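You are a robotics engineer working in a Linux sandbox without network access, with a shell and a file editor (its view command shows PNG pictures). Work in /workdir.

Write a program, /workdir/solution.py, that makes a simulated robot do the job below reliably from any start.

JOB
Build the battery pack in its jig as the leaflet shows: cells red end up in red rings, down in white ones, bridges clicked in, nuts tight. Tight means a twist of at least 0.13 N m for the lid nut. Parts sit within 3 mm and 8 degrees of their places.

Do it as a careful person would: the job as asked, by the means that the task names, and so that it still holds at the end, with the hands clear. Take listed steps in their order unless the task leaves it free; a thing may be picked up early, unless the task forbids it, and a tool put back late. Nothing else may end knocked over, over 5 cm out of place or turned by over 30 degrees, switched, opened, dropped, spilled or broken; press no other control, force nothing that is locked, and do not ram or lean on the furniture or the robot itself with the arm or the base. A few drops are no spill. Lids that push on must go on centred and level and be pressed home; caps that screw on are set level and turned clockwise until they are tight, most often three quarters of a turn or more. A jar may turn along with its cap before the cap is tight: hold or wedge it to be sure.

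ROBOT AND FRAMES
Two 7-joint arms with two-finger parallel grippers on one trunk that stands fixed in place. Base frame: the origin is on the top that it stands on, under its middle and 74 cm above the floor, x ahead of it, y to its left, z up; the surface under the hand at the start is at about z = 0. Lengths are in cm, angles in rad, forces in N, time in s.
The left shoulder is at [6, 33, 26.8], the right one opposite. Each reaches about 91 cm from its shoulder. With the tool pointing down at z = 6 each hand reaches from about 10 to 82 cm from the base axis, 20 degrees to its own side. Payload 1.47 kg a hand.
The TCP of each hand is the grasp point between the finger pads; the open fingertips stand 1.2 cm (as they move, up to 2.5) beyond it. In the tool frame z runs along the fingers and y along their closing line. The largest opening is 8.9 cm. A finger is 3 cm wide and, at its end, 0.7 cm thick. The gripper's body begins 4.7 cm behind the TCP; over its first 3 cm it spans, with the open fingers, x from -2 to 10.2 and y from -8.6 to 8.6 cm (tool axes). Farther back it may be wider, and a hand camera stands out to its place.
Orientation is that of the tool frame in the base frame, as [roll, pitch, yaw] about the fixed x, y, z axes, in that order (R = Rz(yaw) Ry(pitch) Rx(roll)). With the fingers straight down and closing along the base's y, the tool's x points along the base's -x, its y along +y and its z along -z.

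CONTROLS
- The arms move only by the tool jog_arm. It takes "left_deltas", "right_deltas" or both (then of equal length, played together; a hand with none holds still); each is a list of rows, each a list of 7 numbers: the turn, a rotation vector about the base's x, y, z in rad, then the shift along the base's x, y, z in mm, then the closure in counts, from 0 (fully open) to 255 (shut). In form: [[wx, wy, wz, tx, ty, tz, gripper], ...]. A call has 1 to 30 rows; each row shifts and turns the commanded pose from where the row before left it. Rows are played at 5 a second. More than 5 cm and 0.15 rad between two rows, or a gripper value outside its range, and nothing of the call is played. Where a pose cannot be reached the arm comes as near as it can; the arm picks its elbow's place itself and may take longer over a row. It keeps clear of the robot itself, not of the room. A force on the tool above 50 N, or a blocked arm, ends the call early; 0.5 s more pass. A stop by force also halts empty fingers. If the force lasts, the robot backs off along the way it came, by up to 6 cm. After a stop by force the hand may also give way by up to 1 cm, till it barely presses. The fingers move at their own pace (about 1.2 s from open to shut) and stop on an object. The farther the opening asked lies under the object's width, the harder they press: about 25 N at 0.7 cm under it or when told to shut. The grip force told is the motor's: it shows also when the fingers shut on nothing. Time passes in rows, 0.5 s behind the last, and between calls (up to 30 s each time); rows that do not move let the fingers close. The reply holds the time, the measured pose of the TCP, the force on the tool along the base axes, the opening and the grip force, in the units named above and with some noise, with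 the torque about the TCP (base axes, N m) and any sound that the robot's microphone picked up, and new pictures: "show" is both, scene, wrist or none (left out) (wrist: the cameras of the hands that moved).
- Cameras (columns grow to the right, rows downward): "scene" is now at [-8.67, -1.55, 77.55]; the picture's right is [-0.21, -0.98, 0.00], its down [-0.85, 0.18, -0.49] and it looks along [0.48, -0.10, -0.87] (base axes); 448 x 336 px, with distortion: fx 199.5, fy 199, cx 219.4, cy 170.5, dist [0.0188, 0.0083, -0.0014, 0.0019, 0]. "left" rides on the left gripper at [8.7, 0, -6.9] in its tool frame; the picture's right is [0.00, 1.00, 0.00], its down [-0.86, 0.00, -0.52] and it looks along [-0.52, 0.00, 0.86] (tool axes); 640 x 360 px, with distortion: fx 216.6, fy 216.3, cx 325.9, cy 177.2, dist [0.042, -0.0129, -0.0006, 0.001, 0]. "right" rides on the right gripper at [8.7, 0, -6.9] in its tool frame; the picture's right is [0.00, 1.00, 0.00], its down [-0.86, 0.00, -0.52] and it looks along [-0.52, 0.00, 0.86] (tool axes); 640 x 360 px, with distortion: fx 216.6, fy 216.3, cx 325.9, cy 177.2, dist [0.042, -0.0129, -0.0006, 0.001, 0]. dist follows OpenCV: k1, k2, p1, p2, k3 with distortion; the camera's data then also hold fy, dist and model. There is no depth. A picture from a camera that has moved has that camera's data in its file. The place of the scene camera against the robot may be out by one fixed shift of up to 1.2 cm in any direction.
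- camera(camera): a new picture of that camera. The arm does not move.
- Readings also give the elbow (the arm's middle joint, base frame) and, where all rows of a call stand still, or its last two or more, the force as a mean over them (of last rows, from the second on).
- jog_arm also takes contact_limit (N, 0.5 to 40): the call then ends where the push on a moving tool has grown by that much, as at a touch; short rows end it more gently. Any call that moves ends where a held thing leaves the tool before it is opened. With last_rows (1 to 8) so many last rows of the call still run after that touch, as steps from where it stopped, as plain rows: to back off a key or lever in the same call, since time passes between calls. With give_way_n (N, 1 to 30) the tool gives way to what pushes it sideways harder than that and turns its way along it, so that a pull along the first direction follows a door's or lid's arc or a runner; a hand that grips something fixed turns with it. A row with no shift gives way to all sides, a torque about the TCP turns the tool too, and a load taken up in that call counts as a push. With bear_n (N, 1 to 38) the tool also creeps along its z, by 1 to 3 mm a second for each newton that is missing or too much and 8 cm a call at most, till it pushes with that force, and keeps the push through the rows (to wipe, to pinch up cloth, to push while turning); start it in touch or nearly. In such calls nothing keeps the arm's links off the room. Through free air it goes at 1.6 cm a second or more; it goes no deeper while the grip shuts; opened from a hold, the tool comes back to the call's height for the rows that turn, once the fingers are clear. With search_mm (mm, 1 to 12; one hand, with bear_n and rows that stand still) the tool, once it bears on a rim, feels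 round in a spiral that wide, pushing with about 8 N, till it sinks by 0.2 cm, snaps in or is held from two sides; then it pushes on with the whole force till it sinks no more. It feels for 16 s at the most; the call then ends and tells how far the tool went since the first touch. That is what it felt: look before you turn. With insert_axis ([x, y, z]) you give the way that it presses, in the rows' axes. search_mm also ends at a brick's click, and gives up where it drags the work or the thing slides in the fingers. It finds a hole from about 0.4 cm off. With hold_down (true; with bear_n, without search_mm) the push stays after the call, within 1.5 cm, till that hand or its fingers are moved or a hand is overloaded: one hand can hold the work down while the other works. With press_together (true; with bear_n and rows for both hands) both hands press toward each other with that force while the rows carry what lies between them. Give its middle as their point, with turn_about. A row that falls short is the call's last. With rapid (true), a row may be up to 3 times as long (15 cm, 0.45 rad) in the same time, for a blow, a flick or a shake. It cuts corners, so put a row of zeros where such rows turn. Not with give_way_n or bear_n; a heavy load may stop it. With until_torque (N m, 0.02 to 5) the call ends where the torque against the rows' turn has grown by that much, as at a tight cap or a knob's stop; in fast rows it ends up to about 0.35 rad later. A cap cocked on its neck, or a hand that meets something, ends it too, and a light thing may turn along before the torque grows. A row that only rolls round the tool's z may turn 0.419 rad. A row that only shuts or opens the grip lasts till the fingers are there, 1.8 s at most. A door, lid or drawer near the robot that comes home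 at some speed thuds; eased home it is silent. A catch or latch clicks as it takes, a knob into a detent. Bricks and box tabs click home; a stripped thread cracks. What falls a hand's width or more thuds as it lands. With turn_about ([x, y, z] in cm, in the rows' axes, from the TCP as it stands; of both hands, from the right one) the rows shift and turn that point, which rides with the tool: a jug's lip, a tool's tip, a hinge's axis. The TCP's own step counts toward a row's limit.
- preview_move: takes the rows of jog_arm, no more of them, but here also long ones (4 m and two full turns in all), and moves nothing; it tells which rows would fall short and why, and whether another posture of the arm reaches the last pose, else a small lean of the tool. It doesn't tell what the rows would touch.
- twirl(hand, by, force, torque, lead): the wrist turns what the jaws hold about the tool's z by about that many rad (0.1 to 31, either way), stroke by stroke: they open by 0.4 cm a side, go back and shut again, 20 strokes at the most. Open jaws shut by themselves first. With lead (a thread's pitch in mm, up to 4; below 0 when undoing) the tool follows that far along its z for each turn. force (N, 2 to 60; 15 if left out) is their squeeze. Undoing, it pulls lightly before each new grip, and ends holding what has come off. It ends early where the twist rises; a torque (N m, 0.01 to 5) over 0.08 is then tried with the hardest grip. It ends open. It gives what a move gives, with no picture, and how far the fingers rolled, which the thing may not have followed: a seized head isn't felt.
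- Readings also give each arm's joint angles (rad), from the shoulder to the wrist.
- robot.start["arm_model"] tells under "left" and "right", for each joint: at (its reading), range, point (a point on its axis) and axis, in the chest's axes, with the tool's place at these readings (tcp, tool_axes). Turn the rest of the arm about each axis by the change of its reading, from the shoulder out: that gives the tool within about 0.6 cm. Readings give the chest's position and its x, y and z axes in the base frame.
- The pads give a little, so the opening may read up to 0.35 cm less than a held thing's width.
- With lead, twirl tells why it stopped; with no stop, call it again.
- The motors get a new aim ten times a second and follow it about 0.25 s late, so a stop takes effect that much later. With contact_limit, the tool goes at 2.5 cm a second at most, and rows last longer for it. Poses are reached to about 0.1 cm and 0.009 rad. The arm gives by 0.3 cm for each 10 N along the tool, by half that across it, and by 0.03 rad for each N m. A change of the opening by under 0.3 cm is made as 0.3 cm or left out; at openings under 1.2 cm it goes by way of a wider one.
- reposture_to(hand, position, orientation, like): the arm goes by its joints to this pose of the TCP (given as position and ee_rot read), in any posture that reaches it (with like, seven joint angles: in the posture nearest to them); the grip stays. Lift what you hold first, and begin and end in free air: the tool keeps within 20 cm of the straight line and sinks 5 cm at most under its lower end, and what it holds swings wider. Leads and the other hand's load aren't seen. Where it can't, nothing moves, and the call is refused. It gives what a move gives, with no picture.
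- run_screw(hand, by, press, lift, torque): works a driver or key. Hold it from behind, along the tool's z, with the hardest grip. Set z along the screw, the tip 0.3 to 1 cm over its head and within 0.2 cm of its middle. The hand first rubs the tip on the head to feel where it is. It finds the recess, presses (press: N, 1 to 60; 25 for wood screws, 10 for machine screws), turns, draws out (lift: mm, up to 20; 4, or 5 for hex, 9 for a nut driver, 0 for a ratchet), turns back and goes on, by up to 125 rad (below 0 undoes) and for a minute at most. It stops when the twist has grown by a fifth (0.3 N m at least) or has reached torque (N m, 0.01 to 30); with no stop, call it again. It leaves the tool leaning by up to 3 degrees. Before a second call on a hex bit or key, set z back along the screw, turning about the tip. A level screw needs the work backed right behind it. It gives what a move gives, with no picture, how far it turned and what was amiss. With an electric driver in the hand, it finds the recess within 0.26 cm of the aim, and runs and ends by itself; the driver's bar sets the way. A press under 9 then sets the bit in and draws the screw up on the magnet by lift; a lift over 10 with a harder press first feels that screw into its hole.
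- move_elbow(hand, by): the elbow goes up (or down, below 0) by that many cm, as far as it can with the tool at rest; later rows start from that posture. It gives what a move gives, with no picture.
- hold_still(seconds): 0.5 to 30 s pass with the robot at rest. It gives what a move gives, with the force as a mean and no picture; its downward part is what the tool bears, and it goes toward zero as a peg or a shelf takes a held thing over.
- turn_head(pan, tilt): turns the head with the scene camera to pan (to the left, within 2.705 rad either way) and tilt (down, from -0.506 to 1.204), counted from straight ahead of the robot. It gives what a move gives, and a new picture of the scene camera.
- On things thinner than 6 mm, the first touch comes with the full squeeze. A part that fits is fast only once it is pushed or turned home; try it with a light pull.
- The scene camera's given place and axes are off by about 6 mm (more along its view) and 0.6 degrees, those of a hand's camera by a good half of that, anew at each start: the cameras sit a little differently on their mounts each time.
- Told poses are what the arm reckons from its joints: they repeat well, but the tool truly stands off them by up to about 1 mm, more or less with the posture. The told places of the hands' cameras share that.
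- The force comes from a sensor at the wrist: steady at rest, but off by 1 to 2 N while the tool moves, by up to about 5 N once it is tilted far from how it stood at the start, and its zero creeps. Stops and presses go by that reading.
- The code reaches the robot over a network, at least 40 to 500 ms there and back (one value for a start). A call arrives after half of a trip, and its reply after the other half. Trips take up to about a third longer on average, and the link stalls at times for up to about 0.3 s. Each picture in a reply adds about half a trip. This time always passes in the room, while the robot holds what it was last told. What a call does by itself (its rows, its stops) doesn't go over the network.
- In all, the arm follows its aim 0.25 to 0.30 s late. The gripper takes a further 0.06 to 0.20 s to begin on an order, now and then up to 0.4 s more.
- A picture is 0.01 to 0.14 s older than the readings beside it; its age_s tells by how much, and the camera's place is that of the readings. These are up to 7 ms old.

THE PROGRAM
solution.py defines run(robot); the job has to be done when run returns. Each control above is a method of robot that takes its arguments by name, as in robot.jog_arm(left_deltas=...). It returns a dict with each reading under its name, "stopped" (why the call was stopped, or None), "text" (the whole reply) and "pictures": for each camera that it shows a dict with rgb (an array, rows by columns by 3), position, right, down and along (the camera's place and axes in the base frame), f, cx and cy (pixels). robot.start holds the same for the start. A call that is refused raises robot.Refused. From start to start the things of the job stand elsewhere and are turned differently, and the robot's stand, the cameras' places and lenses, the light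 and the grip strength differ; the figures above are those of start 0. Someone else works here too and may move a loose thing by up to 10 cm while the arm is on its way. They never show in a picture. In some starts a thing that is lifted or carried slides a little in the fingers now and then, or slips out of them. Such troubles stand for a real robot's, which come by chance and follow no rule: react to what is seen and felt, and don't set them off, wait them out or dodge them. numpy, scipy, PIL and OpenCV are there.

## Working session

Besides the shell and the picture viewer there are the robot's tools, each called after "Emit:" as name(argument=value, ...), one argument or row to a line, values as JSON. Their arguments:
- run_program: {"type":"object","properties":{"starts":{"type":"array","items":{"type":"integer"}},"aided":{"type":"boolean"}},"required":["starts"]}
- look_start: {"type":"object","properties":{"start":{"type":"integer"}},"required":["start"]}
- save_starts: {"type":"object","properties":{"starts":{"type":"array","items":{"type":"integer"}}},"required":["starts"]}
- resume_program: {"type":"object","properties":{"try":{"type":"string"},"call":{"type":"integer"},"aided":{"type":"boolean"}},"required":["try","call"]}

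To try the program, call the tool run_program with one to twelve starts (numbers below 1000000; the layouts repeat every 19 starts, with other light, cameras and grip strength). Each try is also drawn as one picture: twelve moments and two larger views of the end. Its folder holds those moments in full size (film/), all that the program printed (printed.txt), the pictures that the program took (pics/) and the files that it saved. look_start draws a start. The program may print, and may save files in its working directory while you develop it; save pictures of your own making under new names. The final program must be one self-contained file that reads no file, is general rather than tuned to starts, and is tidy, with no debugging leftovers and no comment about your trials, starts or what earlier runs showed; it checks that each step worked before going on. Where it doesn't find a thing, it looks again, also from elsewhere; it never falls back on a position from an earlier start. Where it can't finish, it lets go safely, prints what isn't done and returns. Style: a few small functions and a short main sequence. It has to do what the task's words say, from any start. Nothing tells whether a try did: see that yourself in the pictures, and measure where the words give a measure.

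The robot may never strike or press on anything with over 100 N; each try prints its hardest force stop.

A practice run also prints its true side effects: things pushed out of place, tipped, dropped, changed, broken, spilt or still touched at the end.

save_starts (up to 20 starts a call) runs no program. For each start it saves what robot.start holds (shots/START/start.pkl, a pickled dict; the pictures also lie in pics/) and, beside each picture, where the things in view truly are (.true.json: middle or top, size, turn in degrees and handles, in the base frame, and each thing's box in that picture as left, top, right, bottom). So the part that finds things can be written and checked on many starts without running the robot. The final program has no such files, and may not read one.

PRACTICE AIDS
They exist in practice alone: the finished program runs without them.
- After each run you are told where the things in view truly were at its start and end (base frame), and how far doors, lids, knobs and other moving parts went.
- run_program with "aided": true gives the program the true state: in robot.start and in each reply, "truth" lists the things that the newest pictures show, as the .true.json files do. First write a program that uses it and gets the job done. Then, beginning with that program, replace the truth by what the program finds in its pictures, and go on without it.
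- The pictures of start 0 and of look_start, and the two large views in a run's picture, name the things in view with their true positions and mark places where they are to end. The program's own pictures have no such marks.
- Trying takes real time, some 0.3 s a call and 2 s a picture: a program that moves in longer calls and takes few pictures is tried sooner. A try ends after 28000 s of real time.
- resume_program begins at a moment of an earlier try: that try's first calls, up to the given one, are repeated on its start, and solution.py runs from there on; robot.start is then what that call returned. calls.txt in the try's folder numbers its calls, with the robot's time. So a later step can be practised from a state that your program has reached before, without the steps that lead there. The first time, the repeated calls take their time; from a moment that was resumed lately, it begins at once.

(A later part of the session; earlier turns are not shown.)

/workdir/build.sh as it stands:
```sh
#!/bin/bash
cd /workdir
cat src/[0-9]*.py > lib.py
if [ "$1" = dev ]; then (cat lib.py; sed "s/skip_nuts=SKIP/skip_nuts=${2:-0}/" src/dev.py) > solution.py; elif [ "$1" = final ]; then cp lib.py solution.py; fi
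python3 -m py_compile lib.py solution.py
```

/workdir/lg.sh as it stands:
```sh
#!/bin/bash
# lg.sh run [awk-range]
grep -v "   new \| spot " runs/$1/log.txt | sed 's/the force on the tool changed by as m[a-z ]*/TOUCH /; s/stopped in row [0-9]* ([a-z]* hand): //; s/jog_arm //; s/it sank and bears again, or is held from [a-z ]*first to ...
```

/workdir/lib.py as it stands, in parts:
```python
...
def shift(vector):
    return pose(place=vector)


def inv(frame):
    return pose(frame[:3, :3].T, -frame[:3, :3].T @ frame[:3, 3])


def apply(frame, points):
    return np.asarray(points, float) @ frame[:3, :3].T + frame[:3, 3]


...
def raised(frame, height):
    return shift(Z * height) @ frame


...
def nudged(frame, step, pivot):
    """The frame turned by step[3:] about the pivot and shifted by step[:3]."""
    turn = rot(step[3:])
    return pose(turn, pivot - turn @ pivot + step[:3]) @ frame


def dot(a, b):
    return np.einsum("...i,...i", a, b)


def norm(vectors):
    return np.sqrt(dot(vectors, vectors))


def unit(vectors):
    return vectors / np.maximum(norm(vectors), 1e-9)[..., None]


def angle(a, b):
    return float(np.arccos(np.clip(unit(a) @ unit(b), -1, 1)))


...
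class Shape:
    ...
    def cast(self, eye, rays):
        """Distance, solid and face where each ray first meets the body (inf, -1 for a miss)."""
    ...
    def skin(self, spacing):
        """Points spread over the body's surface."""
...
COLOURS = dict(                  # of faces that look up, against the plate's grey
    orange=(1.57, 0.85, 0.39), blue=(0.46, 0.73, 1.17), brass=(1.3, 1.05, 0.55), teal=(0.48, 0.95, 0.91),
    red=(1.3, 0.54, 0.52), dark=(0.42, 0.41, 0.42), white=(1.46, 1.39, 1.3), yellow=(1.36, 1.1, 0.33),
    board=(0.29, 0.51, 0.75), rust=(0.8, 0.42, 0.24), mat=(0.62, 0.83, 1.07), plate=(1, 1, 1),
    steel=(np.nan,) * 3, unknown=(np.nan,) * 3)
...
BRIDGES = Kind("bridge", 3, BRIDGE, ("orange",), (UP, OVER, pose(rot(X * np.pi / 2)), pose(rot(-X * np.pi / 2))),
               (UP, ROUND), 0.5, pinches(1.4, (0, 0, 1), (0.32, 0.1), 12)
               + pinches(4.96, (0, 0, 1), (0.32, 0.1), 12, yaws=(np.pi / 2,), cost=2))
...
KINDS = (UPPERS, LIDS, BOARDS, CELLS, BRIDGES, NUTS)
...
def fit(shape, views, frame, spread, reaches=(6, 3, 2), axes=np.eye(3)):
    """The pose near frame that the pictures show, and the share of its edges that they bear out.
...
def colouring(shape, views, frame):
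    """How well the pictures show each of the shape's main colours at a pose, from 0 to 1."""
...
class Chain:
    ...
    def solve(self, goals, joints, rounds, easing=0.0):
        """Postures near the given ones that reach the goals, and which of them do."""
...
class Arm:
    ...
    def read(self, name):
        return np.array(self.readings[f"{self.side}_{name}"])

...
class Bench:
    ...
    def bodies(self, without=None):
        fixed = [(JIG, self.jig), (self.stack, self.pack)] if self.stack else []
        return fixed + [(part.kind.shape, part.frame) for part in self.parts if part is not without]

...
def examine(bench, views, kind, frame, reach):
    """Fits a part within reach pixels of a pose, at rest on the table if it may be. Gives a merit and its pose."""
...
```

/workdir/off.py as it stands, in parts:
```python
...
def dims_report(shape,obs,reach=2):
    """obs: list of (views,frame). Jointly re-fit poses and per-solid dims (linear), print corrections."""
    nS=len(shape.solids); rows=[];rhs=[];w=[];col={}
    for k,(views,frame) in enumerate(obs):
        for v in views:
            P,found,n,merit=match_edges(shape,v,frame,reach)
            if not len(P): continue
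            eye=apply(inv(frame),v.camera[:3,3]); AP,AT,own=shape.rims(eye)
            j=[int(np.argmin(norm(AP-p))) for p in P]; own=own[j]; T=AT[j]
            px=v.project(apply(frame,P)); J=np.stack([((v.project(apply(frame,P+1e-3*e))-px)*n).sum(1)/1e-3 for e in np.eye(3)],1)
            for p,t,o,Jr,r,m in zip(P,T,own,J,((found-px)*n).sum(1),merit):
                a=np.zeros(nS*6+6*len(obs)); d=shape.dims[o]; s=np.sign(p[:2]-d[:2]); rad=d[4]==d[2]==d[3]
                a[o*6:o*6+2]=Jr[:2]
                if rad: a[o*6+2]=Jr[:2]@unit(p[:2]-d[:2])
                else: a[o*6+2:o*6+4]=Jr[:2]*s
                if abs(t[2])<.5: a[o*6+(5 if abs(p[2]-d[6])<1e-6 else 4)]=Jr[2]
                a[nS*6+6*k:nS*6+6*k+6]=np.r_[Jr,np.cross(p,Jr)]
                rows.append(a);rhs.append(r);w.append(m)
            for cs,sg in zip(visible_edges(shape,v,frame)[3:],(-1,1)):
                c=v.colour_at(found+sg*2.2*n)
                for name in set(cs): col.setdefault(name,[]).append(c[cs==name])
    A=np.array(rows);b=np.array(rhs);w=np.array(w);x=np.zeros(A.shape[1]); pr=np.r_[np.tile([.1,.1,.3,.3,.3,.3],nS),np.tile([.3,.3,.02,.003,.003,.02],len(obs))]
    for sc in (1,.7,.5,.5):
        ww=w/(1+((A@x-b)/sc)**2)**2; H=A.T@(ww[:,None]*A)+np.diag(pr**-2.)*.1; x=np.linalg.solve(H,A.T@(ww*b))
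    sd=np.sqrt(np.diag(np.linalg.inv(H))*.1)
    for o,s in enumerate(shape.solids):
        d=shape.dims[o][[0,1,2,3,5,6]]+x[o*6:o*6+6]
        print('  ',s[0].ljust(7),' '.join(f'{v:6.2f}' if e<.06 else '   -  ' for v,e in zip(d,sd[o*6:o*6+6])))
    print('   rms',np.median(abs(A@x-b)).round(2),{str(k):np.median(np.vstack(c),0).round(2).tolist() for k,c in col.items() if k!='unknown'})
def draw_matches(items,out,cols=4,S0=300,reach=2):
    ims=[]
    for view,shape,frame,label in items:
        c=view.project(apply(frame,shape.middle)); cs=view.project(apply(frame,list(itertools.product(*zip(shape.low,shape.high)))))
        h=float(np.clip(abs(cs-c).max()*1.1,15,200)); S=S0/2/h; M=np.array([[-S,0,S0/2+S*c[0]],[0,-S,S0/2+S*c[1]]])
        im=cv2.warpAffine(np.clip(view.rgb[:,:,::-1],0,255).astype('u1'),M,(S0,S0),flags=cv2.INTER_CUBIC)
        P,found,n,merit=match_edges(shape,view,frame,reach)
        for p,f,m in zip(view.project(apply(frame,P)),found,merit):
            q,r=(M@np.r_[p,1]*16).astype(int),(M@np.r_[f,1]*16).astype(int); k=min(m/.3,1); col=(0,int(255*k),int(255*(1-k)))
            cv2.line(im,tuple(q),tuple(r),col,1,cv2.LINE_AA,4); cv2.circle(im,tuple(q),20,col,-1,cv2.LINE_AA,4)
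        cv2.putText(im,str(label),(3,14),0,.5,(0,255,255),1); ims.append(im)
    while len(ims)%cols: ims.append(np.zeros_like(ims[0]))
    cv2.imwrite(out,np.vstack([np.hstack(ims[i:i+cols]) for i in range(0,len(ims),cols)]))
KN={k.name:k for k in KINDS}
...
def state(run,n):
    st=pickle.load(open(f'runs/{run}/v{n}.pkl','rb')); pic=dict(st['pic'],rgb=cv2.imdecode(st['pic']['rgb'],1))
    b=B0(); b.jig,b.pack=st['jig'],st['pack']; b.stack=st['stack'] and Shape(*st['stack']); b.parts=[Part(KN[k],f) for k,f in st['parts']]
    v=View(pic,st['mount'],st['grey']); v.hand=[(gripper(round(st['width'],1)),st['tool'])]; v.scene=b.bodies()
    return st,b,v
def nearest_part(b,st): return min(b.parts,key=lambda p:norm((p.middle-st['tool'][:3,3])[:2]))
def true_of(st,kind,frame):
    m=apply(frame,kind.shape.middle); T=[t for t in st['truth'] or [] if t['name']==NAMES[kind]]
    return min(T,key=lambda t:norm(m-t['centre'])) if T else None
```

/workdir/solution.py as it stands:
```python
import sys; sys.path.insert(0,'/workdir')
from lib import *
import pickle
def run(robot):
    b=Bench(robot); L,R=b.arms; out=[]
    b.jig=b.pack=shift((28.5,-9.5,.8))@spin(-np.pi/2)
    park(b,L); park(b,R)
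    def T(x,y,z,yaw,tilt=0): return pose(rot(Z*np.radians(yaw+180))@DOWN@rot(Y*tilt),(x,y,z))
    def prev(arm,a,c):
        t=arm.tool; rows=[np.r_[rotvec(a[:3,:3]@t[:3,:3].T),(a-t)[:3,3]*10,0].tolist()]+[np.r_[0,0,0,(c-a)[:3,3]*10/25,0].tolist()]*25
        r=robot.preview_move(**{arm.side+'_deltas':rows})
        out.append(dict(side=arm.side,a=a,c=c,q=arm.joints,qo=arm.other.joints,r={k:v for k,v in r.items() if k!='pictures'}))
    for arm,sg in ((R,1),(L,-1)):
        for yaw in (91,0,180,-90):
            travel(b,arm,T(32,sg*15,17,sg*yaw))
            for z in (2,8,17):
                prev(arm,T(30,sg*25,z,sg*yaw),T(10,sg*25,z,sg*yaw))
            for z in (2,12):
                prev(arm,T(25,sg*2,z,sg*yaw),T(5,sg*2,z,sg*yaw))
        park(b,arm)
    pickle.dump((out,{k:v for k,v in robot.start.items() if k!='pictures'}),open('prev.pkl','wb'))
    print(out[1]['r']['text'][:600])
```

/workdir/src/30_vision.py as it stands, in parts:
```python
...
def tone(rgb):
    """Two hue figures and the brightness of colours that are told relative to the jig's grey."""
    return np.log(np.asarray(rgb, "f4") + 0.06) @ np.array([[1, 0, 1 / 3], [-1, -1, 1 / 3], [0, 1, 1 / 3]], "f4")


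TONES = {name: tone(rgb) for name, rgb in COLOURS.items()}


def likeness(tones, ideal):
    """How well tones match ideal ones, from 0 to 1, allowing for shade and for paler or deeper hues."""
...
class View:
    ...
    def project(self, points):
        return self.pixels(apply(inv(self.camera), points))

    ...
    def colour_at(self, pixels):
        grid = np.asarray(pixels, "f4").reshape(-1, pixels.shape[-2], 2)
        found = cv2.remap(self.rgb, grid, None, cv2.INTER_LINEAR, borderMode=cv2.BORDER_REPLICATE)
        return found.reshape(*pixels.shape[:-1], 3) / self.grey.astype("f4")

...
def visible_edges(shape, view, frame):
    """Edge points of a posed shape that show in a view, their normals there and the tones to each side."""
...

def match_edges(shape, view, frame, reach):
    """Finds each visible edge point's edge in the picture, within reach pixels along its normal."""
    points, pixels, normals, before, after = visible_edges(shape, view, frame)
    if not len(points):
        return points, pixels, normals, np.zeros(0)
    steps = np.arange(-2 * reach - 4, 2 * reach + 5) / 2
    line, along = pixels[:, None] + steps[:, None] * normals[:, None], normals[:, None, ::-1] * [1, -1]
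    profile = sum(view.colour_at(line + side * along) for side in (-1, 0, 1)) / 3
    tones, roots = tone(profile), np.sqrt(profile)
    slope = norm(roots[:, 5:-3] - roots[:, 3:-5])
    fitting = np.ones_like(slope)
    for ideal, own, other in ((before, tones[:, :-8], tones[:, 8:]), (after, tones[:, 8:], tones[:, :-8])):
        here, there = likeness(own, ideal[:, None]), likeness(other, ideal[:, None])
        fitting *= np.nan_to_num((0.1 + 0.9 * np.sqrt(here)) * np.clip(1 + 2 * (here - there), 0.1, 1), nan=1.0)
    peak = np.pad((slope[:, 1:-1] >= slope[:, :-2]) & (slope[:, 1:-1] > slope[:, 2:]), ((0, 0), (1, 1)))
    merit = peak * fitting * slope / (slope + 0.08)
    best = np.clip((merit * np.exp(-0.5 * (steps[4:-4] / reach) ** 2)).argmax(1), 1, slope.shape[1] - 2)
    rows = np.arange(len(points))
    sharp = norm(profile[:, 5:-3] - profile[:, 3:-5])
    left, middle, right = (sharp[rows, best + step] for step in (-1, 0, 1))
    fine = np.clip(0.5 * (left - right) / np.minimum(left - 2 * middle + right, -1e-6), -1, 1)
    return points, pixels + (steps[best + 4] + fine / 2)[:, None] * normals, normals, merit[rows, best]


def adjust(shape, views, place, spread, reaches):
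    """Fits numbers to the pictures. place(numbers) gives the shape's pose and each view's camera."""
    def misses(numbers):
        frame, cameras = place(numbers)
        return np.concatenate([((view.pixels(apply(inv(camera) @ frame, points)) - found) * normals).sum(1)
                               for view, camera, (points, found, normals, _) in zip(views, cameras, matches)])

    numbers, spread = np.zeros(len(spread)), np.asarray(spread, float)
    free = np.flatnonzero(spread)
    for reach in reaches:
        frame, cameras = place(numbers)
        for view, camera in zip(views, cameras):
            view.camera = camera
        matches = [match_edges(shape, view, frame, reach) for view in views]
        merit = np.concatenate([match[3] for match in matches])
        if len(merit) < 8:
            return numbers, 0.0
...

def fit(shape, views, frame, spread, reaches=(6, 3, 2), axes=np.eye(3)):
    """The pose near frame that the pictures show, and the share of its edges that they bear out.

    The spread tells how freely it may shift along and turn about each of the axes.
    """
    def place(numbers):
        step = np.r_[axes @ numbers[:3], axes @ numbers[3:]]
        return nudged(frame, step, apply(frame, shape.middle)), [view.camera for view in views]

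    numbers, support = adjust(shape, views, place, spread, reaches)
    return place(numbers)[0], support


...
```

View /workdir/v/a.png

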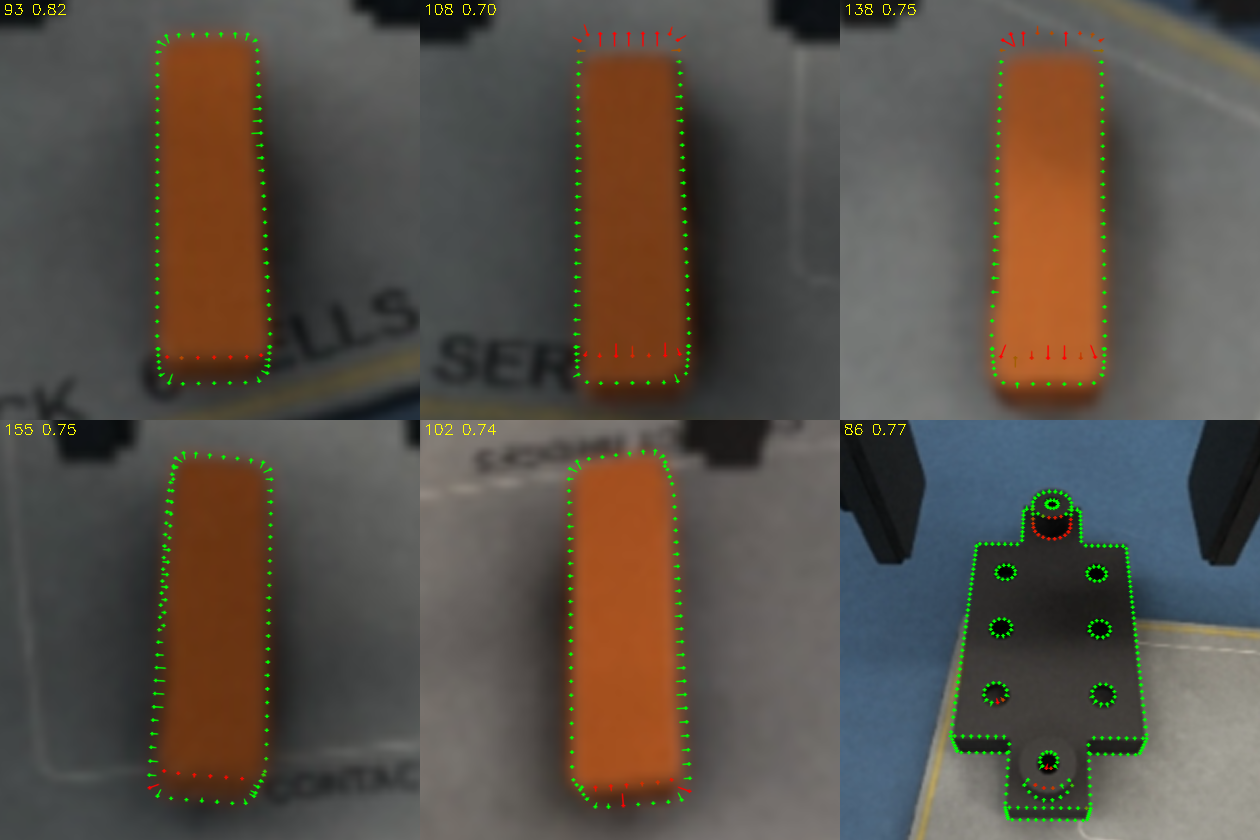

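```bash
cd /workdir && cat > t26.py <<'EOF'
"""close-look / in-hand fits from perturbed starts: spread and error"""
from off import *
import re,sys,glob,time
def cases(pat):
    for d in sorted(glob.glob(f'runs/{pat}')):
        run=d[5:]
        for l in open(d+'/log.txt'):
            m=re.match(r'\s*\S+ #(\d+) (refresh|inspect)',l)
            if m: yield run,int(m[1]),m[2]
def one(c):
    run,n,what=c; st,b,v=state(run,n); rng=np.random.default_rng(n); out=[]; t0=time.time()
    if what=='refresh':
        p=nearest_part(b,st); k=p.kind; v.scene=b.bodies(p); f0=p.frame
        if st['truth']: f0=shift((np.array(true_of(st,k,f0)['centre'])-p.middle)*[1,1,0])@f0
        for i in range(6):
            f=nudged(f0,np.r_[rng.uniform(-.4,.4,2),0,0,0,rng.uniform(-.08,.08)],p.middle)
            m,f=examine(b,[v],k,f,8); out.append([*apply(f,k.shape.middle),m,np.degrees(angle(f[2,:3],f0[2,:3]))])
    else:
        k=KN[st['load'][0]]; f0=st['tool']@st['load'][1]
        for i in range(6):
            f=raised(f0,rng.uniform(-.2,.9))
            f,m=fit(k.shape,[v],f,(0.07, 0.15, 0.5, 0.01, 0.03, 0.015),(12,6,3,2),st['tool'][:3,:3]); out.append([*apply(f,k.shape.middle),m,0])
    out=np.array(out); t=true_of(st,k,f); med=np.median(out,0)
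    return run,n,what,k.name,med[:3]-t['centre'],abs(out-med)[:,:3].max(),out[:,3].min(),med[3],out[:,4].max(),(time.time()-t0)/6
if __name__=='__main__':
    from multiprocessing import Pool
    R=Pool(2).map(one,[c for c in cases(sys.argv[1]) if len(sys.argv)<3 or c[2]==sys.argv[2]])
    off={run:np.median([r[4] for r in R if r[0]==run],0)*[1,1,0] for run in {r[0] for r in R}}
    for what in('refresh','inspect'):
        for k in KINDS:
            S=[r for r in R if r[2]==what and r[3]==k.name]
            if not S: continue
            E=np.array([r[4]-off[r[0]] for r in S])
            print(what,k.name[:6].ljust(6),len(S),'rms',np.sqrt((E**2).mean(0)).round(2),'spread>.08:',sum(r[5]>.08 for r in S),f'merit {np.mean([r[7] for r in S]):.2f} min {min(r[6] for r in S):.2f} t {np.mean([r[9] for r in S]):.2f}',
              *[f'{r[0][-2:]}#{r[1]}:{r[5]:.2f}/{abs(e).max():.2f}/m{r[6]:.2f}/t{r[8]:.0f}' for r,e in zip(S,E) if r[5]>.15 or abs(e).max()>.25 or r[6]<.35 or r[8]>3])
EOF
export OMP_NUM_THREADS=1; time python3 t26.py '013_start[345][09325]'
```

```text
refresh upper  3 rms [0.02 0.04 0.04] spread>.08: 1 merit 0.85 min 0.21 t 0.29 39#86:1.23/0.07/m0.21/t12
refresh lid    2 rms [0.01 0.1  0.  ] spread>.08: 0 merit 0.84 min 0.82 t 0.15
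refresh board  2 rms [0.03 0.04 0.  ] spread>.08: 0 merit 0.73 min 0.61 t 0.16
refresh cell   23 rms [0.07 0.06 0.05] spread>.08: 0 merit 0.71 min 0.51 t 0.13
refresh bridge 8 rms [0.11 0.03 0.  ] spread>.08: 3 merit 0.68 min 0.43 t 0.12 43#93:0.19/0.08/m0.55/t8 43#108:0.00/0.27/m0.50/t0 43#138:0.28/0.02/m0.72/t0 43#155:0.01/0.03/m0.43/t10 52#102:0.05/0.01/m0.74/t14 52#123:0.31/0.14/m0.45/t27
inspect upper  2 rms [0.1  0.02 0.04] spread>.08: 0 merit 0.81 min 0.80 t 0.11
inspect lid    2 rms [0.02 0.08 0.02] spread>.08: 0 merit 0.72 min 0.70 t 0.06
inspect board  2 rms [0.04 0.02 0.02] spread>.08: 0 merit 0.80 min 0.78 t 0.06
inspect cell   23 rms [0.06 0.08 0.41] spread>.08: 7 merit 0.61 min 0.28 t 0.05 39#37:0.25/1.85/m0.28/t0 40#18:0.19/0.06/m0.39/t0 40#42:0.64/0.08/m0.28/t0 43#38:0.20/0.09/m0.35/t0 43#48:0.05/0.29/m0.58/t0 43#61:0.32/0.03/m0.29/t0
inspect bridge 11 rms [0.15 0.06 0.35] spread>.08: 8 merit 0.56 min 0.00 t 0.04 43#99:0.66/0.05/m0.38/t0 43#121:0.55/0.28/m0.51/t0 43#128:0.07/0.38/m0.68/t0 43#143:0.70/0.39/m0.49/t0 43#148:0.08/0.31/m0.72/t0 43#160:0.72/0.70/m0.42/t0 52#95:0.04/0.46/m0.53/t0 52#107:0.46/0.37/m0.00/t0
real	0m26.948s
user	0m47.715s
sys	0m0.618s
```

```bash
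cd /workdir && cp -r src /tmp/src_ctx5_0 && python3 - <<'EOF'
import re
s=open('src/30_vision.py').read()
a=s.index('def match_edges'); b=s.index('def fit(')
new='''def match_edges(shape, view, frame, reach):
    """Visible edge points, their normals in the picture, and how far along these edges show, with what merit."""
    points, pixels, normals, before, after = visible_edges(shape, view, frame)
    if not len(points):
        return points, normals, np.zeros((0, 3)), np.zeros((0, 3))
    steps = np.arange(-2 * reach - 4, 2 * reach + 5) / 2
    line, along = pixels[:, None] + steps[:, None] * normals[:, None], normals[:, None, ::-1] * [1, -1]
    profile = sum(view.colour_at(line + side * along) for side in (-1, 0, 1)) / 3
    tones, roots = tone(profile), np.sqrt(profile)
    slope, sharp = norm(roots[:, 5:-3] - roots[:, 3:-5]), norm(profile[:, 5:-3] - profile[:, 3:-5])
    merit = slope / (slope + 0.08) * np.pad((slope[:, 1:-1] >= slope[:, :-2]) & (slope[:, 1:-1] > slope[:, 2:]),
                                            ((0, 0), (1, 1)))
    shadow = np.concatenate([(tones[:, 2 * reach] - before)[:, 2], (tones[:, -1 - 2 * reach] - after)[:, 2]])
    shadow = np.clip(np.median([0, *shadow[np.isfinite(shadow)]]), -0.6, 0.1) * Z * SH
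    for ideal, own, other in ((before, tones[:, :-8], tones[:, 8:]), (after, tones[:, 8:], tones[:, :-8])):
        here, there = (likeness(side - shadow, ideal[:, None]) for side in (own, other))
        merit *= np.nan_to_num((0.1 + 0.9 * np.sqrt(here)) * np.clip(1 + 2 * (here - there), 0.1, 1), nan=1.0)
    best = np.argsort(-merit[:, 1:-1], axis=1)[:, :3] + 1
    left, middle, right = (np.take_along_axis(sharp, best + step, 1) for step in (-1, 0, 1))
    fine = np.clip(0.5 * (left - right) / np.minimum(left - 2 * middle + right, -1e-6), -1, 1)
    return points, normals, steps[best + 4] + fine / 2, np.take_along_axis(merit, best, 1)


def consensus(slopes, offsets, merits, numbers, reach):
    """The change of the numbers that brings the most edge points onto edges, and the share of them that it does.

    The numbers count in their spreads. Several first guesses are refined side by side.
    """
    guesses = SCATTER[:len(SCATTER) if reach > 2 else 1, :len(numbers)]
    changes = guesses / np.hypot(1, norm(slopes.T) / np.sqrt(len(slopes)) * 2.5 / reach)
    for scale in np.linspace(max(1, reach / 4), max(0.4, reach / 8), 6):
        weights = merits / (1 + ((offsets - (changes @ slopes.T)[..., None]) / scale) ** 2) ** 2
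        stiffness = (slopes.T * weights.sum(2)[:, None]) @ slopes + np.eye(len(numbers))
        changes = np.linalg.solve(stiffness, (dot(weights, offsets) @ slopes - numbers)[..., None])[..., 0]
    hits = (np.minimum(merits / 0.3, 1) * np.exp(-0.5 * (offsets - (changes @ slopes.T)[..., None]) ** 2)).max(2)
    best = np.argmax(hits.sum(1) - dot(numbers + changes, numbers + changes))
    return changes[best], float(hits[best].mean())


def adjust(shape, views, place, spread, reaches):
    """Fits numbers to the pictures. place(numbers) gives the shape's pose and each view's camera."""
    def positions(numbers):
        frame, cameras = place(numbers @ steps)
        return np.concatenate([dot(view.pixels(apply(inv(camera) @ frame, points)), normals)
                               for view, camera, (points, normals, _, _) in zip(views, cameras, matches)])

    steps = np.diag(spread)[np.flatnonzero(spread)]
    numbers, support = np.zeros(len(steps)), 0.0
    for reach in reaches:
        frame, cameras = place(numbers @ steps)
        for view, camera in zip(views, cameras):
            view.camera = camera
        matches = [match_edges(shape, view, frame, reach) for view in views]
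        offsets, merits = (np.vstack(column) for column in list(zip(*matches))[2:])
        if len(merits) < 8:
            return numbers @ steps, 0.0
        here = positions(numbers)
        slopes = np.array([positions(numbers + step) - here for step in np.eye(len(steps)) / 100]).T * 100
        change, support = consensus(slopes, offsets, merits, numbers, reach)
        numbers += change
    return numbers @ steps, support


'''
s=s[:a]+new+s[b:]
s=s.replace('''TONES = {name: tone(rgb) for name, rgb in COLOURS.items()}
''','''TONES = {name: tone(rgb) for name, rgb in COLOURS.items()}
SCATTER = np.vstack([np.zeros(9), np.random.default_rng(0).normal(size=(39, 9))])
import os; SH=float(os.environ.get('SH',1))
''')
open('src/30_vision.py','w').write(s)
s=open('off.py').read()
s=s.replace('''        P,found,n,merit=match_edges(shape,view,frame,reach)
        for p,f,m''','''        P,found,n,merit=matches(shape,view,frame,reach)
        for p,f,m''').replace("P,found,n,merit=match_edges(shape,v,frame,reach)","P,found,n,merit=matches(shape,v,frame,reach)")
s+='''def matches(shape,v,frame,reach):
    P,n,o,m=match_edges(shape,v,frame,reach); k=(m*np.exp(-.5*(o/reach)**2)).argmax(1); r=np.arange(len(P))
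    return P,v.project(apply(frame,P))+o[r,k][:,None]*n,n,m[r,k]
'''
open('off.py','w').write(s)
EOF
./build.sh; export OMP_NUM_THREADS=1; for sh in 0 1; do SH=$sh python3 t26.py '013_start[345][09325]'; echo; done
```

```text
refresh upper  3 rms [0.01 0.04 0.04] spread>.08: 0 merit 0.88 min 0.75 t 0.37
refresh lid    2 rms [0.01 0.1  0.  ] spread>.08: 0 merit 0.84 min 0.83 t 0.25
refresh board  2 rms [0.03 0.03 0.  ] spread>.08: 0 merit 0.73 min 0.62 t 0.22
refresh cell   23 rms [0.06 0.06 0.05] spread>.08: 0 merit 0.72 min 0.54 t 0.17
refresh bridge 8 rms [0.03 0.03 0.  ] spread>.08: 0 merit 0.71 min 0.43 t 0.16 43#155:0.01/0.03/m0.43/t10 52#102:0.06/0.04/m0.73/t14
inspect upper  2 rms [0.1  0.02 0.04] spread>.08: 0 merit 0.81 min 0.81 t 0.13
inspect lid    2 rms [0.03 0.08 0.02] spread>.08: 0 merit 0.72 min 0.69 t 0.11
inspect board  2 rms [0.04 0.01 0.02] spread>.08: 0 merit 0.81 min 0.78 t 0.08
inspect cell   23 rms [0.06 0.07 0.4 ] spread>.08: 6 merit 0.61 min 0.29 t 0.07 39#26:0.06/0.25/m0.72/t0 39#37:0.59/1.81/m0.29/t0 39#69:0.53/0.11/m0.35/t0 40#18:0.17/0.05/m0.39/t0 40#42:1.03/0.06/m0.29/t0 43#48:0.01/0.32/m0.62/t0 43#61:0.94/0.04/m0.29/t0
inspect bridge 11 rms [0.16 0.06 0.27] spread>.08: 6 merit 0.62 min 0.00 t 0.06 43#121:0.72/0.44/m0.50/t0 43#128:0.03/0.37/m0.77/t0 43#143:0.40/0.24/m0.49/t0 43#148:0.74/0.32/m0.57/t0 52#95:0.03/0.45/m0.52/t0 52#107:0.46/0.37/m0.00/t0 52#117:0.69/0.06/m0.49/t0

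refresh upper  3 rms [0.02 0.04 0.04] spread>.08: 0 merit 0.86 min 0.75 t 0.34
refresh lid    2 rms [0.01 0.1  0.  ] spread>.08: 0 merit 0.86 min 0.83 t 0.24
refresh board  2 rms [0.03 0.03 0.  ] spread>.08: 0 merit 0.73 min 0.62 t 0.24
refresh cell   23 rms [0.06 0.06 0.05] spread>.08: 0 merit 0.72 min 0.54 t 0.17
refresh bridge 8 rms [0.05 0.02 0.  ] spread>.08: 0 merit 0.71 min 0.45 t 0.17 43#155:0.00/0.04/m0.45/t10 52#102:0.05/0.02/m0.74/t14
inspect upper  2 rms [0.09 0.02 0.04] spread>.08: 0 merit 0.83 min 0.82 t 0.14
inspect lid    2 rms [0.03 0.08 0.02] spread>.08: 1 merit 0.72 min 0.66 t 0.11
inspect board  2 rms [0.03 0.02 0.02] spread>.08: 0 merit 0.81 min 0.79 t 0.09
inspect cell   23 rms [0.06 0.07 0.41] spread>.08: 8 merit 0.67 min 0.29 t 0.07 39#26:0.06/0.25/m0.71/t0 39#37:0.64/1.86/m0.29/t0 39#59:0.08/0.25/m0.66/t0 39#69:0.53/0.11/m0.35/t0 40#18:0.16/0.07/m0.45/t0 40#42:1.03/0.04/m0.35/t0 43#48:0.01/0.32/m0.62/t0 43#61:0.95/0.05/m0.29/t0
inspect bridge 11 rms [0.16 0.06 0.25] spread>.08: 5 merit 0.68 min 0.00 t 0.06 43#121:0.63/0.36/m0.49/t0 43#128:0.02/0.36/m0.89/t0 43#143:0.31/0.25/m0.53/t0 43#148:0.65/0.23/m0.57/t0 52#95:0.03/0.45/m0.51/t0 52#107:0.46/0.37/m0.00/t0 52#117:0.92/0.06/m0.51/t0
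```

```bash
cd /workdir && cat > t27.py <<'EOF'
from off import *
import sys
items=[]
for a in sys.argv[2:]:
    r,n=a.split('#'); run=f'{sys.argv[1]}_start{r}'; st,b,v=state(run,int(n)); k=KN[st['load'][0]]; f0=st['tool']@st['load'][1]
    f,s=fit(k.shape,[v],f0,(0.07, 0.15, 0.5, 0.01, 0.03, 0.015),(12,6,3,2),st['tool'][:3,:3]); t=true_of(st,k,f)
    print(a,k.name,'prior',apply(f0,k.shape.middle),'fit',apply(f,k.shape.middle),t and (t['centre'],t['tilt']),round(s,2),round(colouring(k.shape,[v],f),2))
    items.append((v,k.shape,f,f'{a} {s:.2f}'))
draw_matches(items,'v/a.png',4,340)
EOF
python3 t27.py 013 39#37 39#69 40#42 43#61 43#48 39#26 40#18 43#99 52#95 52#107 52#117 43#143
```

```text
39#37 cell prior [ 31.816 -12.324  16.719] fit [ 31.92  -12.319  16.663] ([31.9, -12.2, 15.0], 1) 0.31 0.28
39#69 cell prior [35.263 -9.685 16.68 ] fit [35.298 -9.69  16.681] ([35.4, -9.5, 16.6], 1) 0.69 0.5
40#42 cell prior [ 26.804 -12.227  16.699] fit [ 26.934 -12.231  16.718] ([26.9, -12.2, 16.7], 0) 0.73 0.48
43#61 cell prior [35.123 -9.606 16.709] fit [35.132 -9.611 16.708] ([35.1, -9.5, 16.7], 1) 0.59 0.5
43#48 cell prior [35.229 -7.043 16.741] fit [35.223 -7.108 16.458] ([35.4, -7.0, 16.8], 179) 0.64 0.83
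39#26 cell prior [31.782 -9.662 16.791] fit [31.747 -9.658 16.531] ([31.7, -9.3, 16.8], 180) 0.72 0.83
40#18 cell prior [26.902 -7.031 16.709] fit [26.943 -7.079 16.733] ([26.8, -7.0, 16.7], 0) 0.7 0.5
43#99 bridge prior [33.49  -7.092 14.21 ] fit [33.478 -7.21  14.203] ([33.5, -7.1, 14.2], 1) 0.84 0.22
52#95 bridge prior [33.35  -2.029 14.16 ] fit [33.334 -2.073 14.529] ([33.2, -2.0, 14.1], 1) 0.54 0.21
52#107 bridge prior [33.375 -4.67  14.219] fit [33.375 -4.67  14.219] ([33.6, -4.7, 14.2], 10) 0.0 0.0
52#117 bridge prior [33.314 -4.661 14.13 ] fit [33.313 -4.804 14.143] ([33.4, -4.7, 14.1], 0) 0.71 0.22
43#143 bridge prior [33.457 -9.583 14.19 ] fit [33.431 -9.629 13.896] ([33.2, -9.5, 14.2], 1) 0.91 0.3
```

View /workdir/v/a.png

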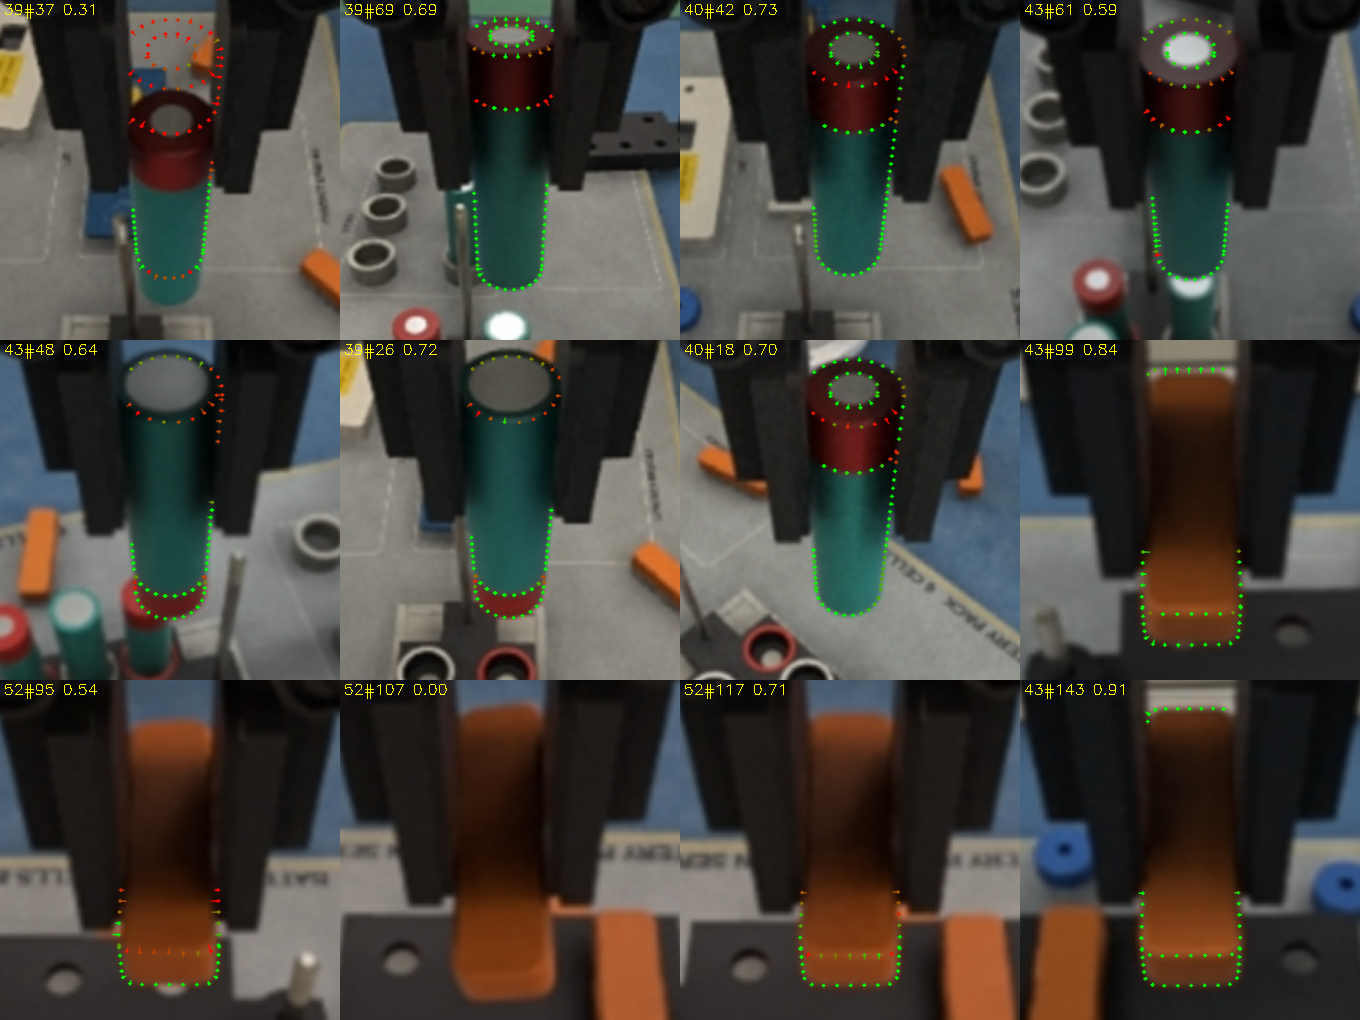

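```bash
cd /workdir && grep -n -B3 "left the tool" runs/008_start14/printed.txt runs/009_start14/printed.txt runs/010_start14/printed.txt 2>/dev/null | cut -c1-230 | head -40; ./lg.sh 013_start39 | grep -B4 -A8 "left the tool" | cut -c1-200
```

```text
runs/008_start14/printed.txt-13-  open: t=101 p=[31.77 -4.47  8.7 ] F=[-0.3  0.3  0.2] M=[-0.03 -0.04  0.01] w=2.4 stop=None ["right joints allow a turn about the tool's z of: [3.665, -2.269]"]
runs/008_start14/printed.txt-14-real 162.01274251937866
runs/008_start14/printed.txt-15-grip: t=116 p=[32.7   8.04  8.29] F=[-0.1  0.1  0.2] M=[0.   0.01 0.01] w=1.8 stop=None ["right joints allow a turn about the tool's z of: [4.363, -3.142]"]
runs/008_start14/printed.txt:16:  travel stopped in row 8 (right hand): the held thing left the tool; the commanded pose is now the measured one [ 0.73 -0.12  0.1   2.19  0.02  1.07 -0.74] [ 0.73 -0.25  0.    2.33 -0.    1.07 -0.8
 245.2 #85 CONFIRMED 0.63 0.91 cell [ 35.24 -12.2 4.45] t180 y-89.7 err [-0.06 -0.1 -0.05] t180 y-105.0
 245.2 #85 plan left cost 2.1 g0.0 w6.05 lean 0,0 yaw -175,-90 from [43.63 16.66 2.05]
 251.0 #86 refresh True [0.1 0.04] [0.63, 0.89, 0.76, 0.89] upper holder [43.66 16.69 2.14] t3 y5.2 err [-0.04 -0.11 0.04] t0 y-175.0
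 260.6 #91 grip 6.08
 262.0 #92 left {} the held thing left the tool; the comman [43.54 16.72 5.19] F [ 0.2 -0.4 -0.4] w 4.16
 262.0 #92 attempt TROUBLE the held thing left the tool; the commanded pose is now the measured one
 262.0 #92 recover
 262.0 #92 set_down
 262.0 #92 set_down TROUBLE there is no place to set a upper holder down
 262.0 #92 recover TROUBLE there is no place to set a upper holder down
```

```bash
cd /workdir && cat > t28.py <<'EOF'
from off import *
st,b,v=state('013_start52',107); k=BRIDGES; f=st['tool']@st['load'][1]; print(st['load'][1],st['width'],st['mount'])
for name,hand,scene in (('none',[],[]),('hand',v.hand,[]),('scene',[],v.scene)):
    v2=state('013_start52',107)[2]; v2.hand,v2.scene=hand,scene; print(name,len(visible_edges(k.shape,v2,f)[0]))
print([ (p.kind.name,p.middle) for p in b.parts])
EOF
python3 t28.py
```

```text
[[-1.     0.     0.    -0.039]
 [ 0.     1.    -0.004 -0.053]
 [-0.    -0.004 -1.     3.471]
 [ 0.     0.     0.     1.   ]] 1.44 [[ 1.    -0.001  0.003 -0.072]
 [ 0.001  1.     0.003  0.355]
 [-0.003 -0.003  1.    -0.591]
 [ 0.     0.     0.     1.   ]]
none 81
hand 0
scene 81
[('lid', array([ 35.693, -32.59 ,   1.501])), ('board', array([ 34.233, -21.487,   2.899])), ('bridge', array([26.685, -4.324,  1.5  ])), ('nut', array([41.56 , -7.049,  1.446])), ('nut', array([44.426, -1.434,  1.446]))]
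```

```bash
cd /workdir && cat >> t28.py <<'EOF'
eye=apply(inv(st['tool']),v.camera[:3,3]); print('eye',eye)
P=apply(st['load'][1],k.shape.skin(1.0)); print(v.hand[0][0].cast(eye,unit(P-eye)))
for n in (95,117): 
    st,b,v=state('013_start52',n); print(apply(inv(st['tool']),v.camera[:3,3]),st['side'])
EOF
python3 t28.py | tail -12; ./lg.sh 013_start52 | grep -A12 "#102"; ./lg.sh 013_start52 | grep calib
```

```text
 [-0.003 -0.003  1.    -0.591]
 [ 0.     0.     0.     1.   ]]
none 81
hand 0
scene 81
[('lid', array([ 35.693, -32.59 ,   1.501])), ('board', array([ 34.233, -21.487,   2.899])), ('bridge', array([26.685, -4.324,  1.5  ])), ('nut', array([41.56 , -7.049,  1.446])), ('nut', array([44.426, -1.434,  1.446]))]
eye [ 8.546  0.01  -7.597]
(array([0.091, 0.086, 0.091, 0.086, 0.091, 0.086, 0.088, 0.085, 0.08 , 0.09 , 0.087, 0.088, 0.085, 0.08 , 0.087, 0.084, 0.084, 0.081, 0.087, 0.083, 0.078, 0.074, 0.078, 0.074, 0.073, 0.069, 0.073,
       0.069, 0.073, 0.069, 0.069, 0.066, 0.069, 0.066, 0.068, 0.066, 0.068, 0.066, 0.068, 0.066, 0.067, 0.065, 0.063, 0.066, 0.064, 0.067, 0.065, 0.063, 0.064, 0.061, 0.063, 0.061, 0.064, 0.061]), array([11, 11, 11, 11, 11, 11, 11, 11, 11, 11, 11, 11, 11, 11, 11, 11, 11, 11, 11, 11, 11, 11, 11, 11, 11, 11, 11, 11, 11, 11, 11, 11, 11, 11, 11, 11, 11, 11, 11, 11, 11, 11, 11, 11, 11, 11, 11, 11,
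       11, 11, 11, 11, 11, 11]), array([0, 0, 0, 0, 0, 0, 0, 0, 0, 0, 0, 0, 0, 0, 0, 0, 0, 0, 0, 0, 0, 0, 0, 0, 0, 0, 0, 0, 0, 0, 0, 0, 0, 0, 0, 0, 0, 0, 0, 0, 0, 0, 0, 0, 0, 0, 0, 0, 0, 0, 0, 0, 0, 0]))
[ 8.558 -0.026 -7.557] left
[ 8.563 -0.014 -7.559] left
 268.0 #102 refresh True [0.11 0.11] [0.93, 0.77, 0.76, 0.89] bridge [ 27.13 -19.82 1.48] t11 y1.0 err [-0.17 -0.12 -0.02] t0 y-90.0
 274.2 #105 grip 1.44
 278.6 #107 inspect TROUBLE a bridge is not in the hand as it was
 278.6 #107 line_up TROUBLE a bridge is not in the hand as it was
 278.6 #107 attempt TROUBLE a bridge is not in the hand as it was
 278.6 #107 recover
 278.6 #107 set_down
 285.9 #109 left {'cl': 4} TOUCH [41.1 19.24 4.49] F [-0.3 0.3 0. ] w 1.44
 290.1 #112 plan left cost 1.2 g0.0 w1.4 lean 0,0 yaw 30,-0 from [40.93 19.38 1.5 ]
 292.4 #113 refresh True [0.08 0.01] [0.0, 0.88, 0.87, 0.93] bridge [40.98 19.44 1.5 ] t0 y-149.6 err [-0.02 -0.06 0. ] t0 y-60.0
 297.3 #115 grip 1.4
 302.3 #117 inspect [0. 0.14 0.02] [ 0.01 -0.04 0.19] 0.71 bridge [33.31 -4.8 14.11] t0 y179.9 err [-0.09 -0.1 0.01] t0 y-90.0
 304.1 #118 line_up pack [33.4 -4.64] -90.05 0.63 resid [0.05 0.02]
 20.4 #5 calibrate right True [33.39 -4.46] -89.82 [-0.06 -0.08 -0.12] [0.01 0.05 0.13]
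 39.5 #9 calibrate left True [33.4 -4.61] -90.08 [-0.07 0.35 -0.59] [-0.17 0.18 0.08]
```

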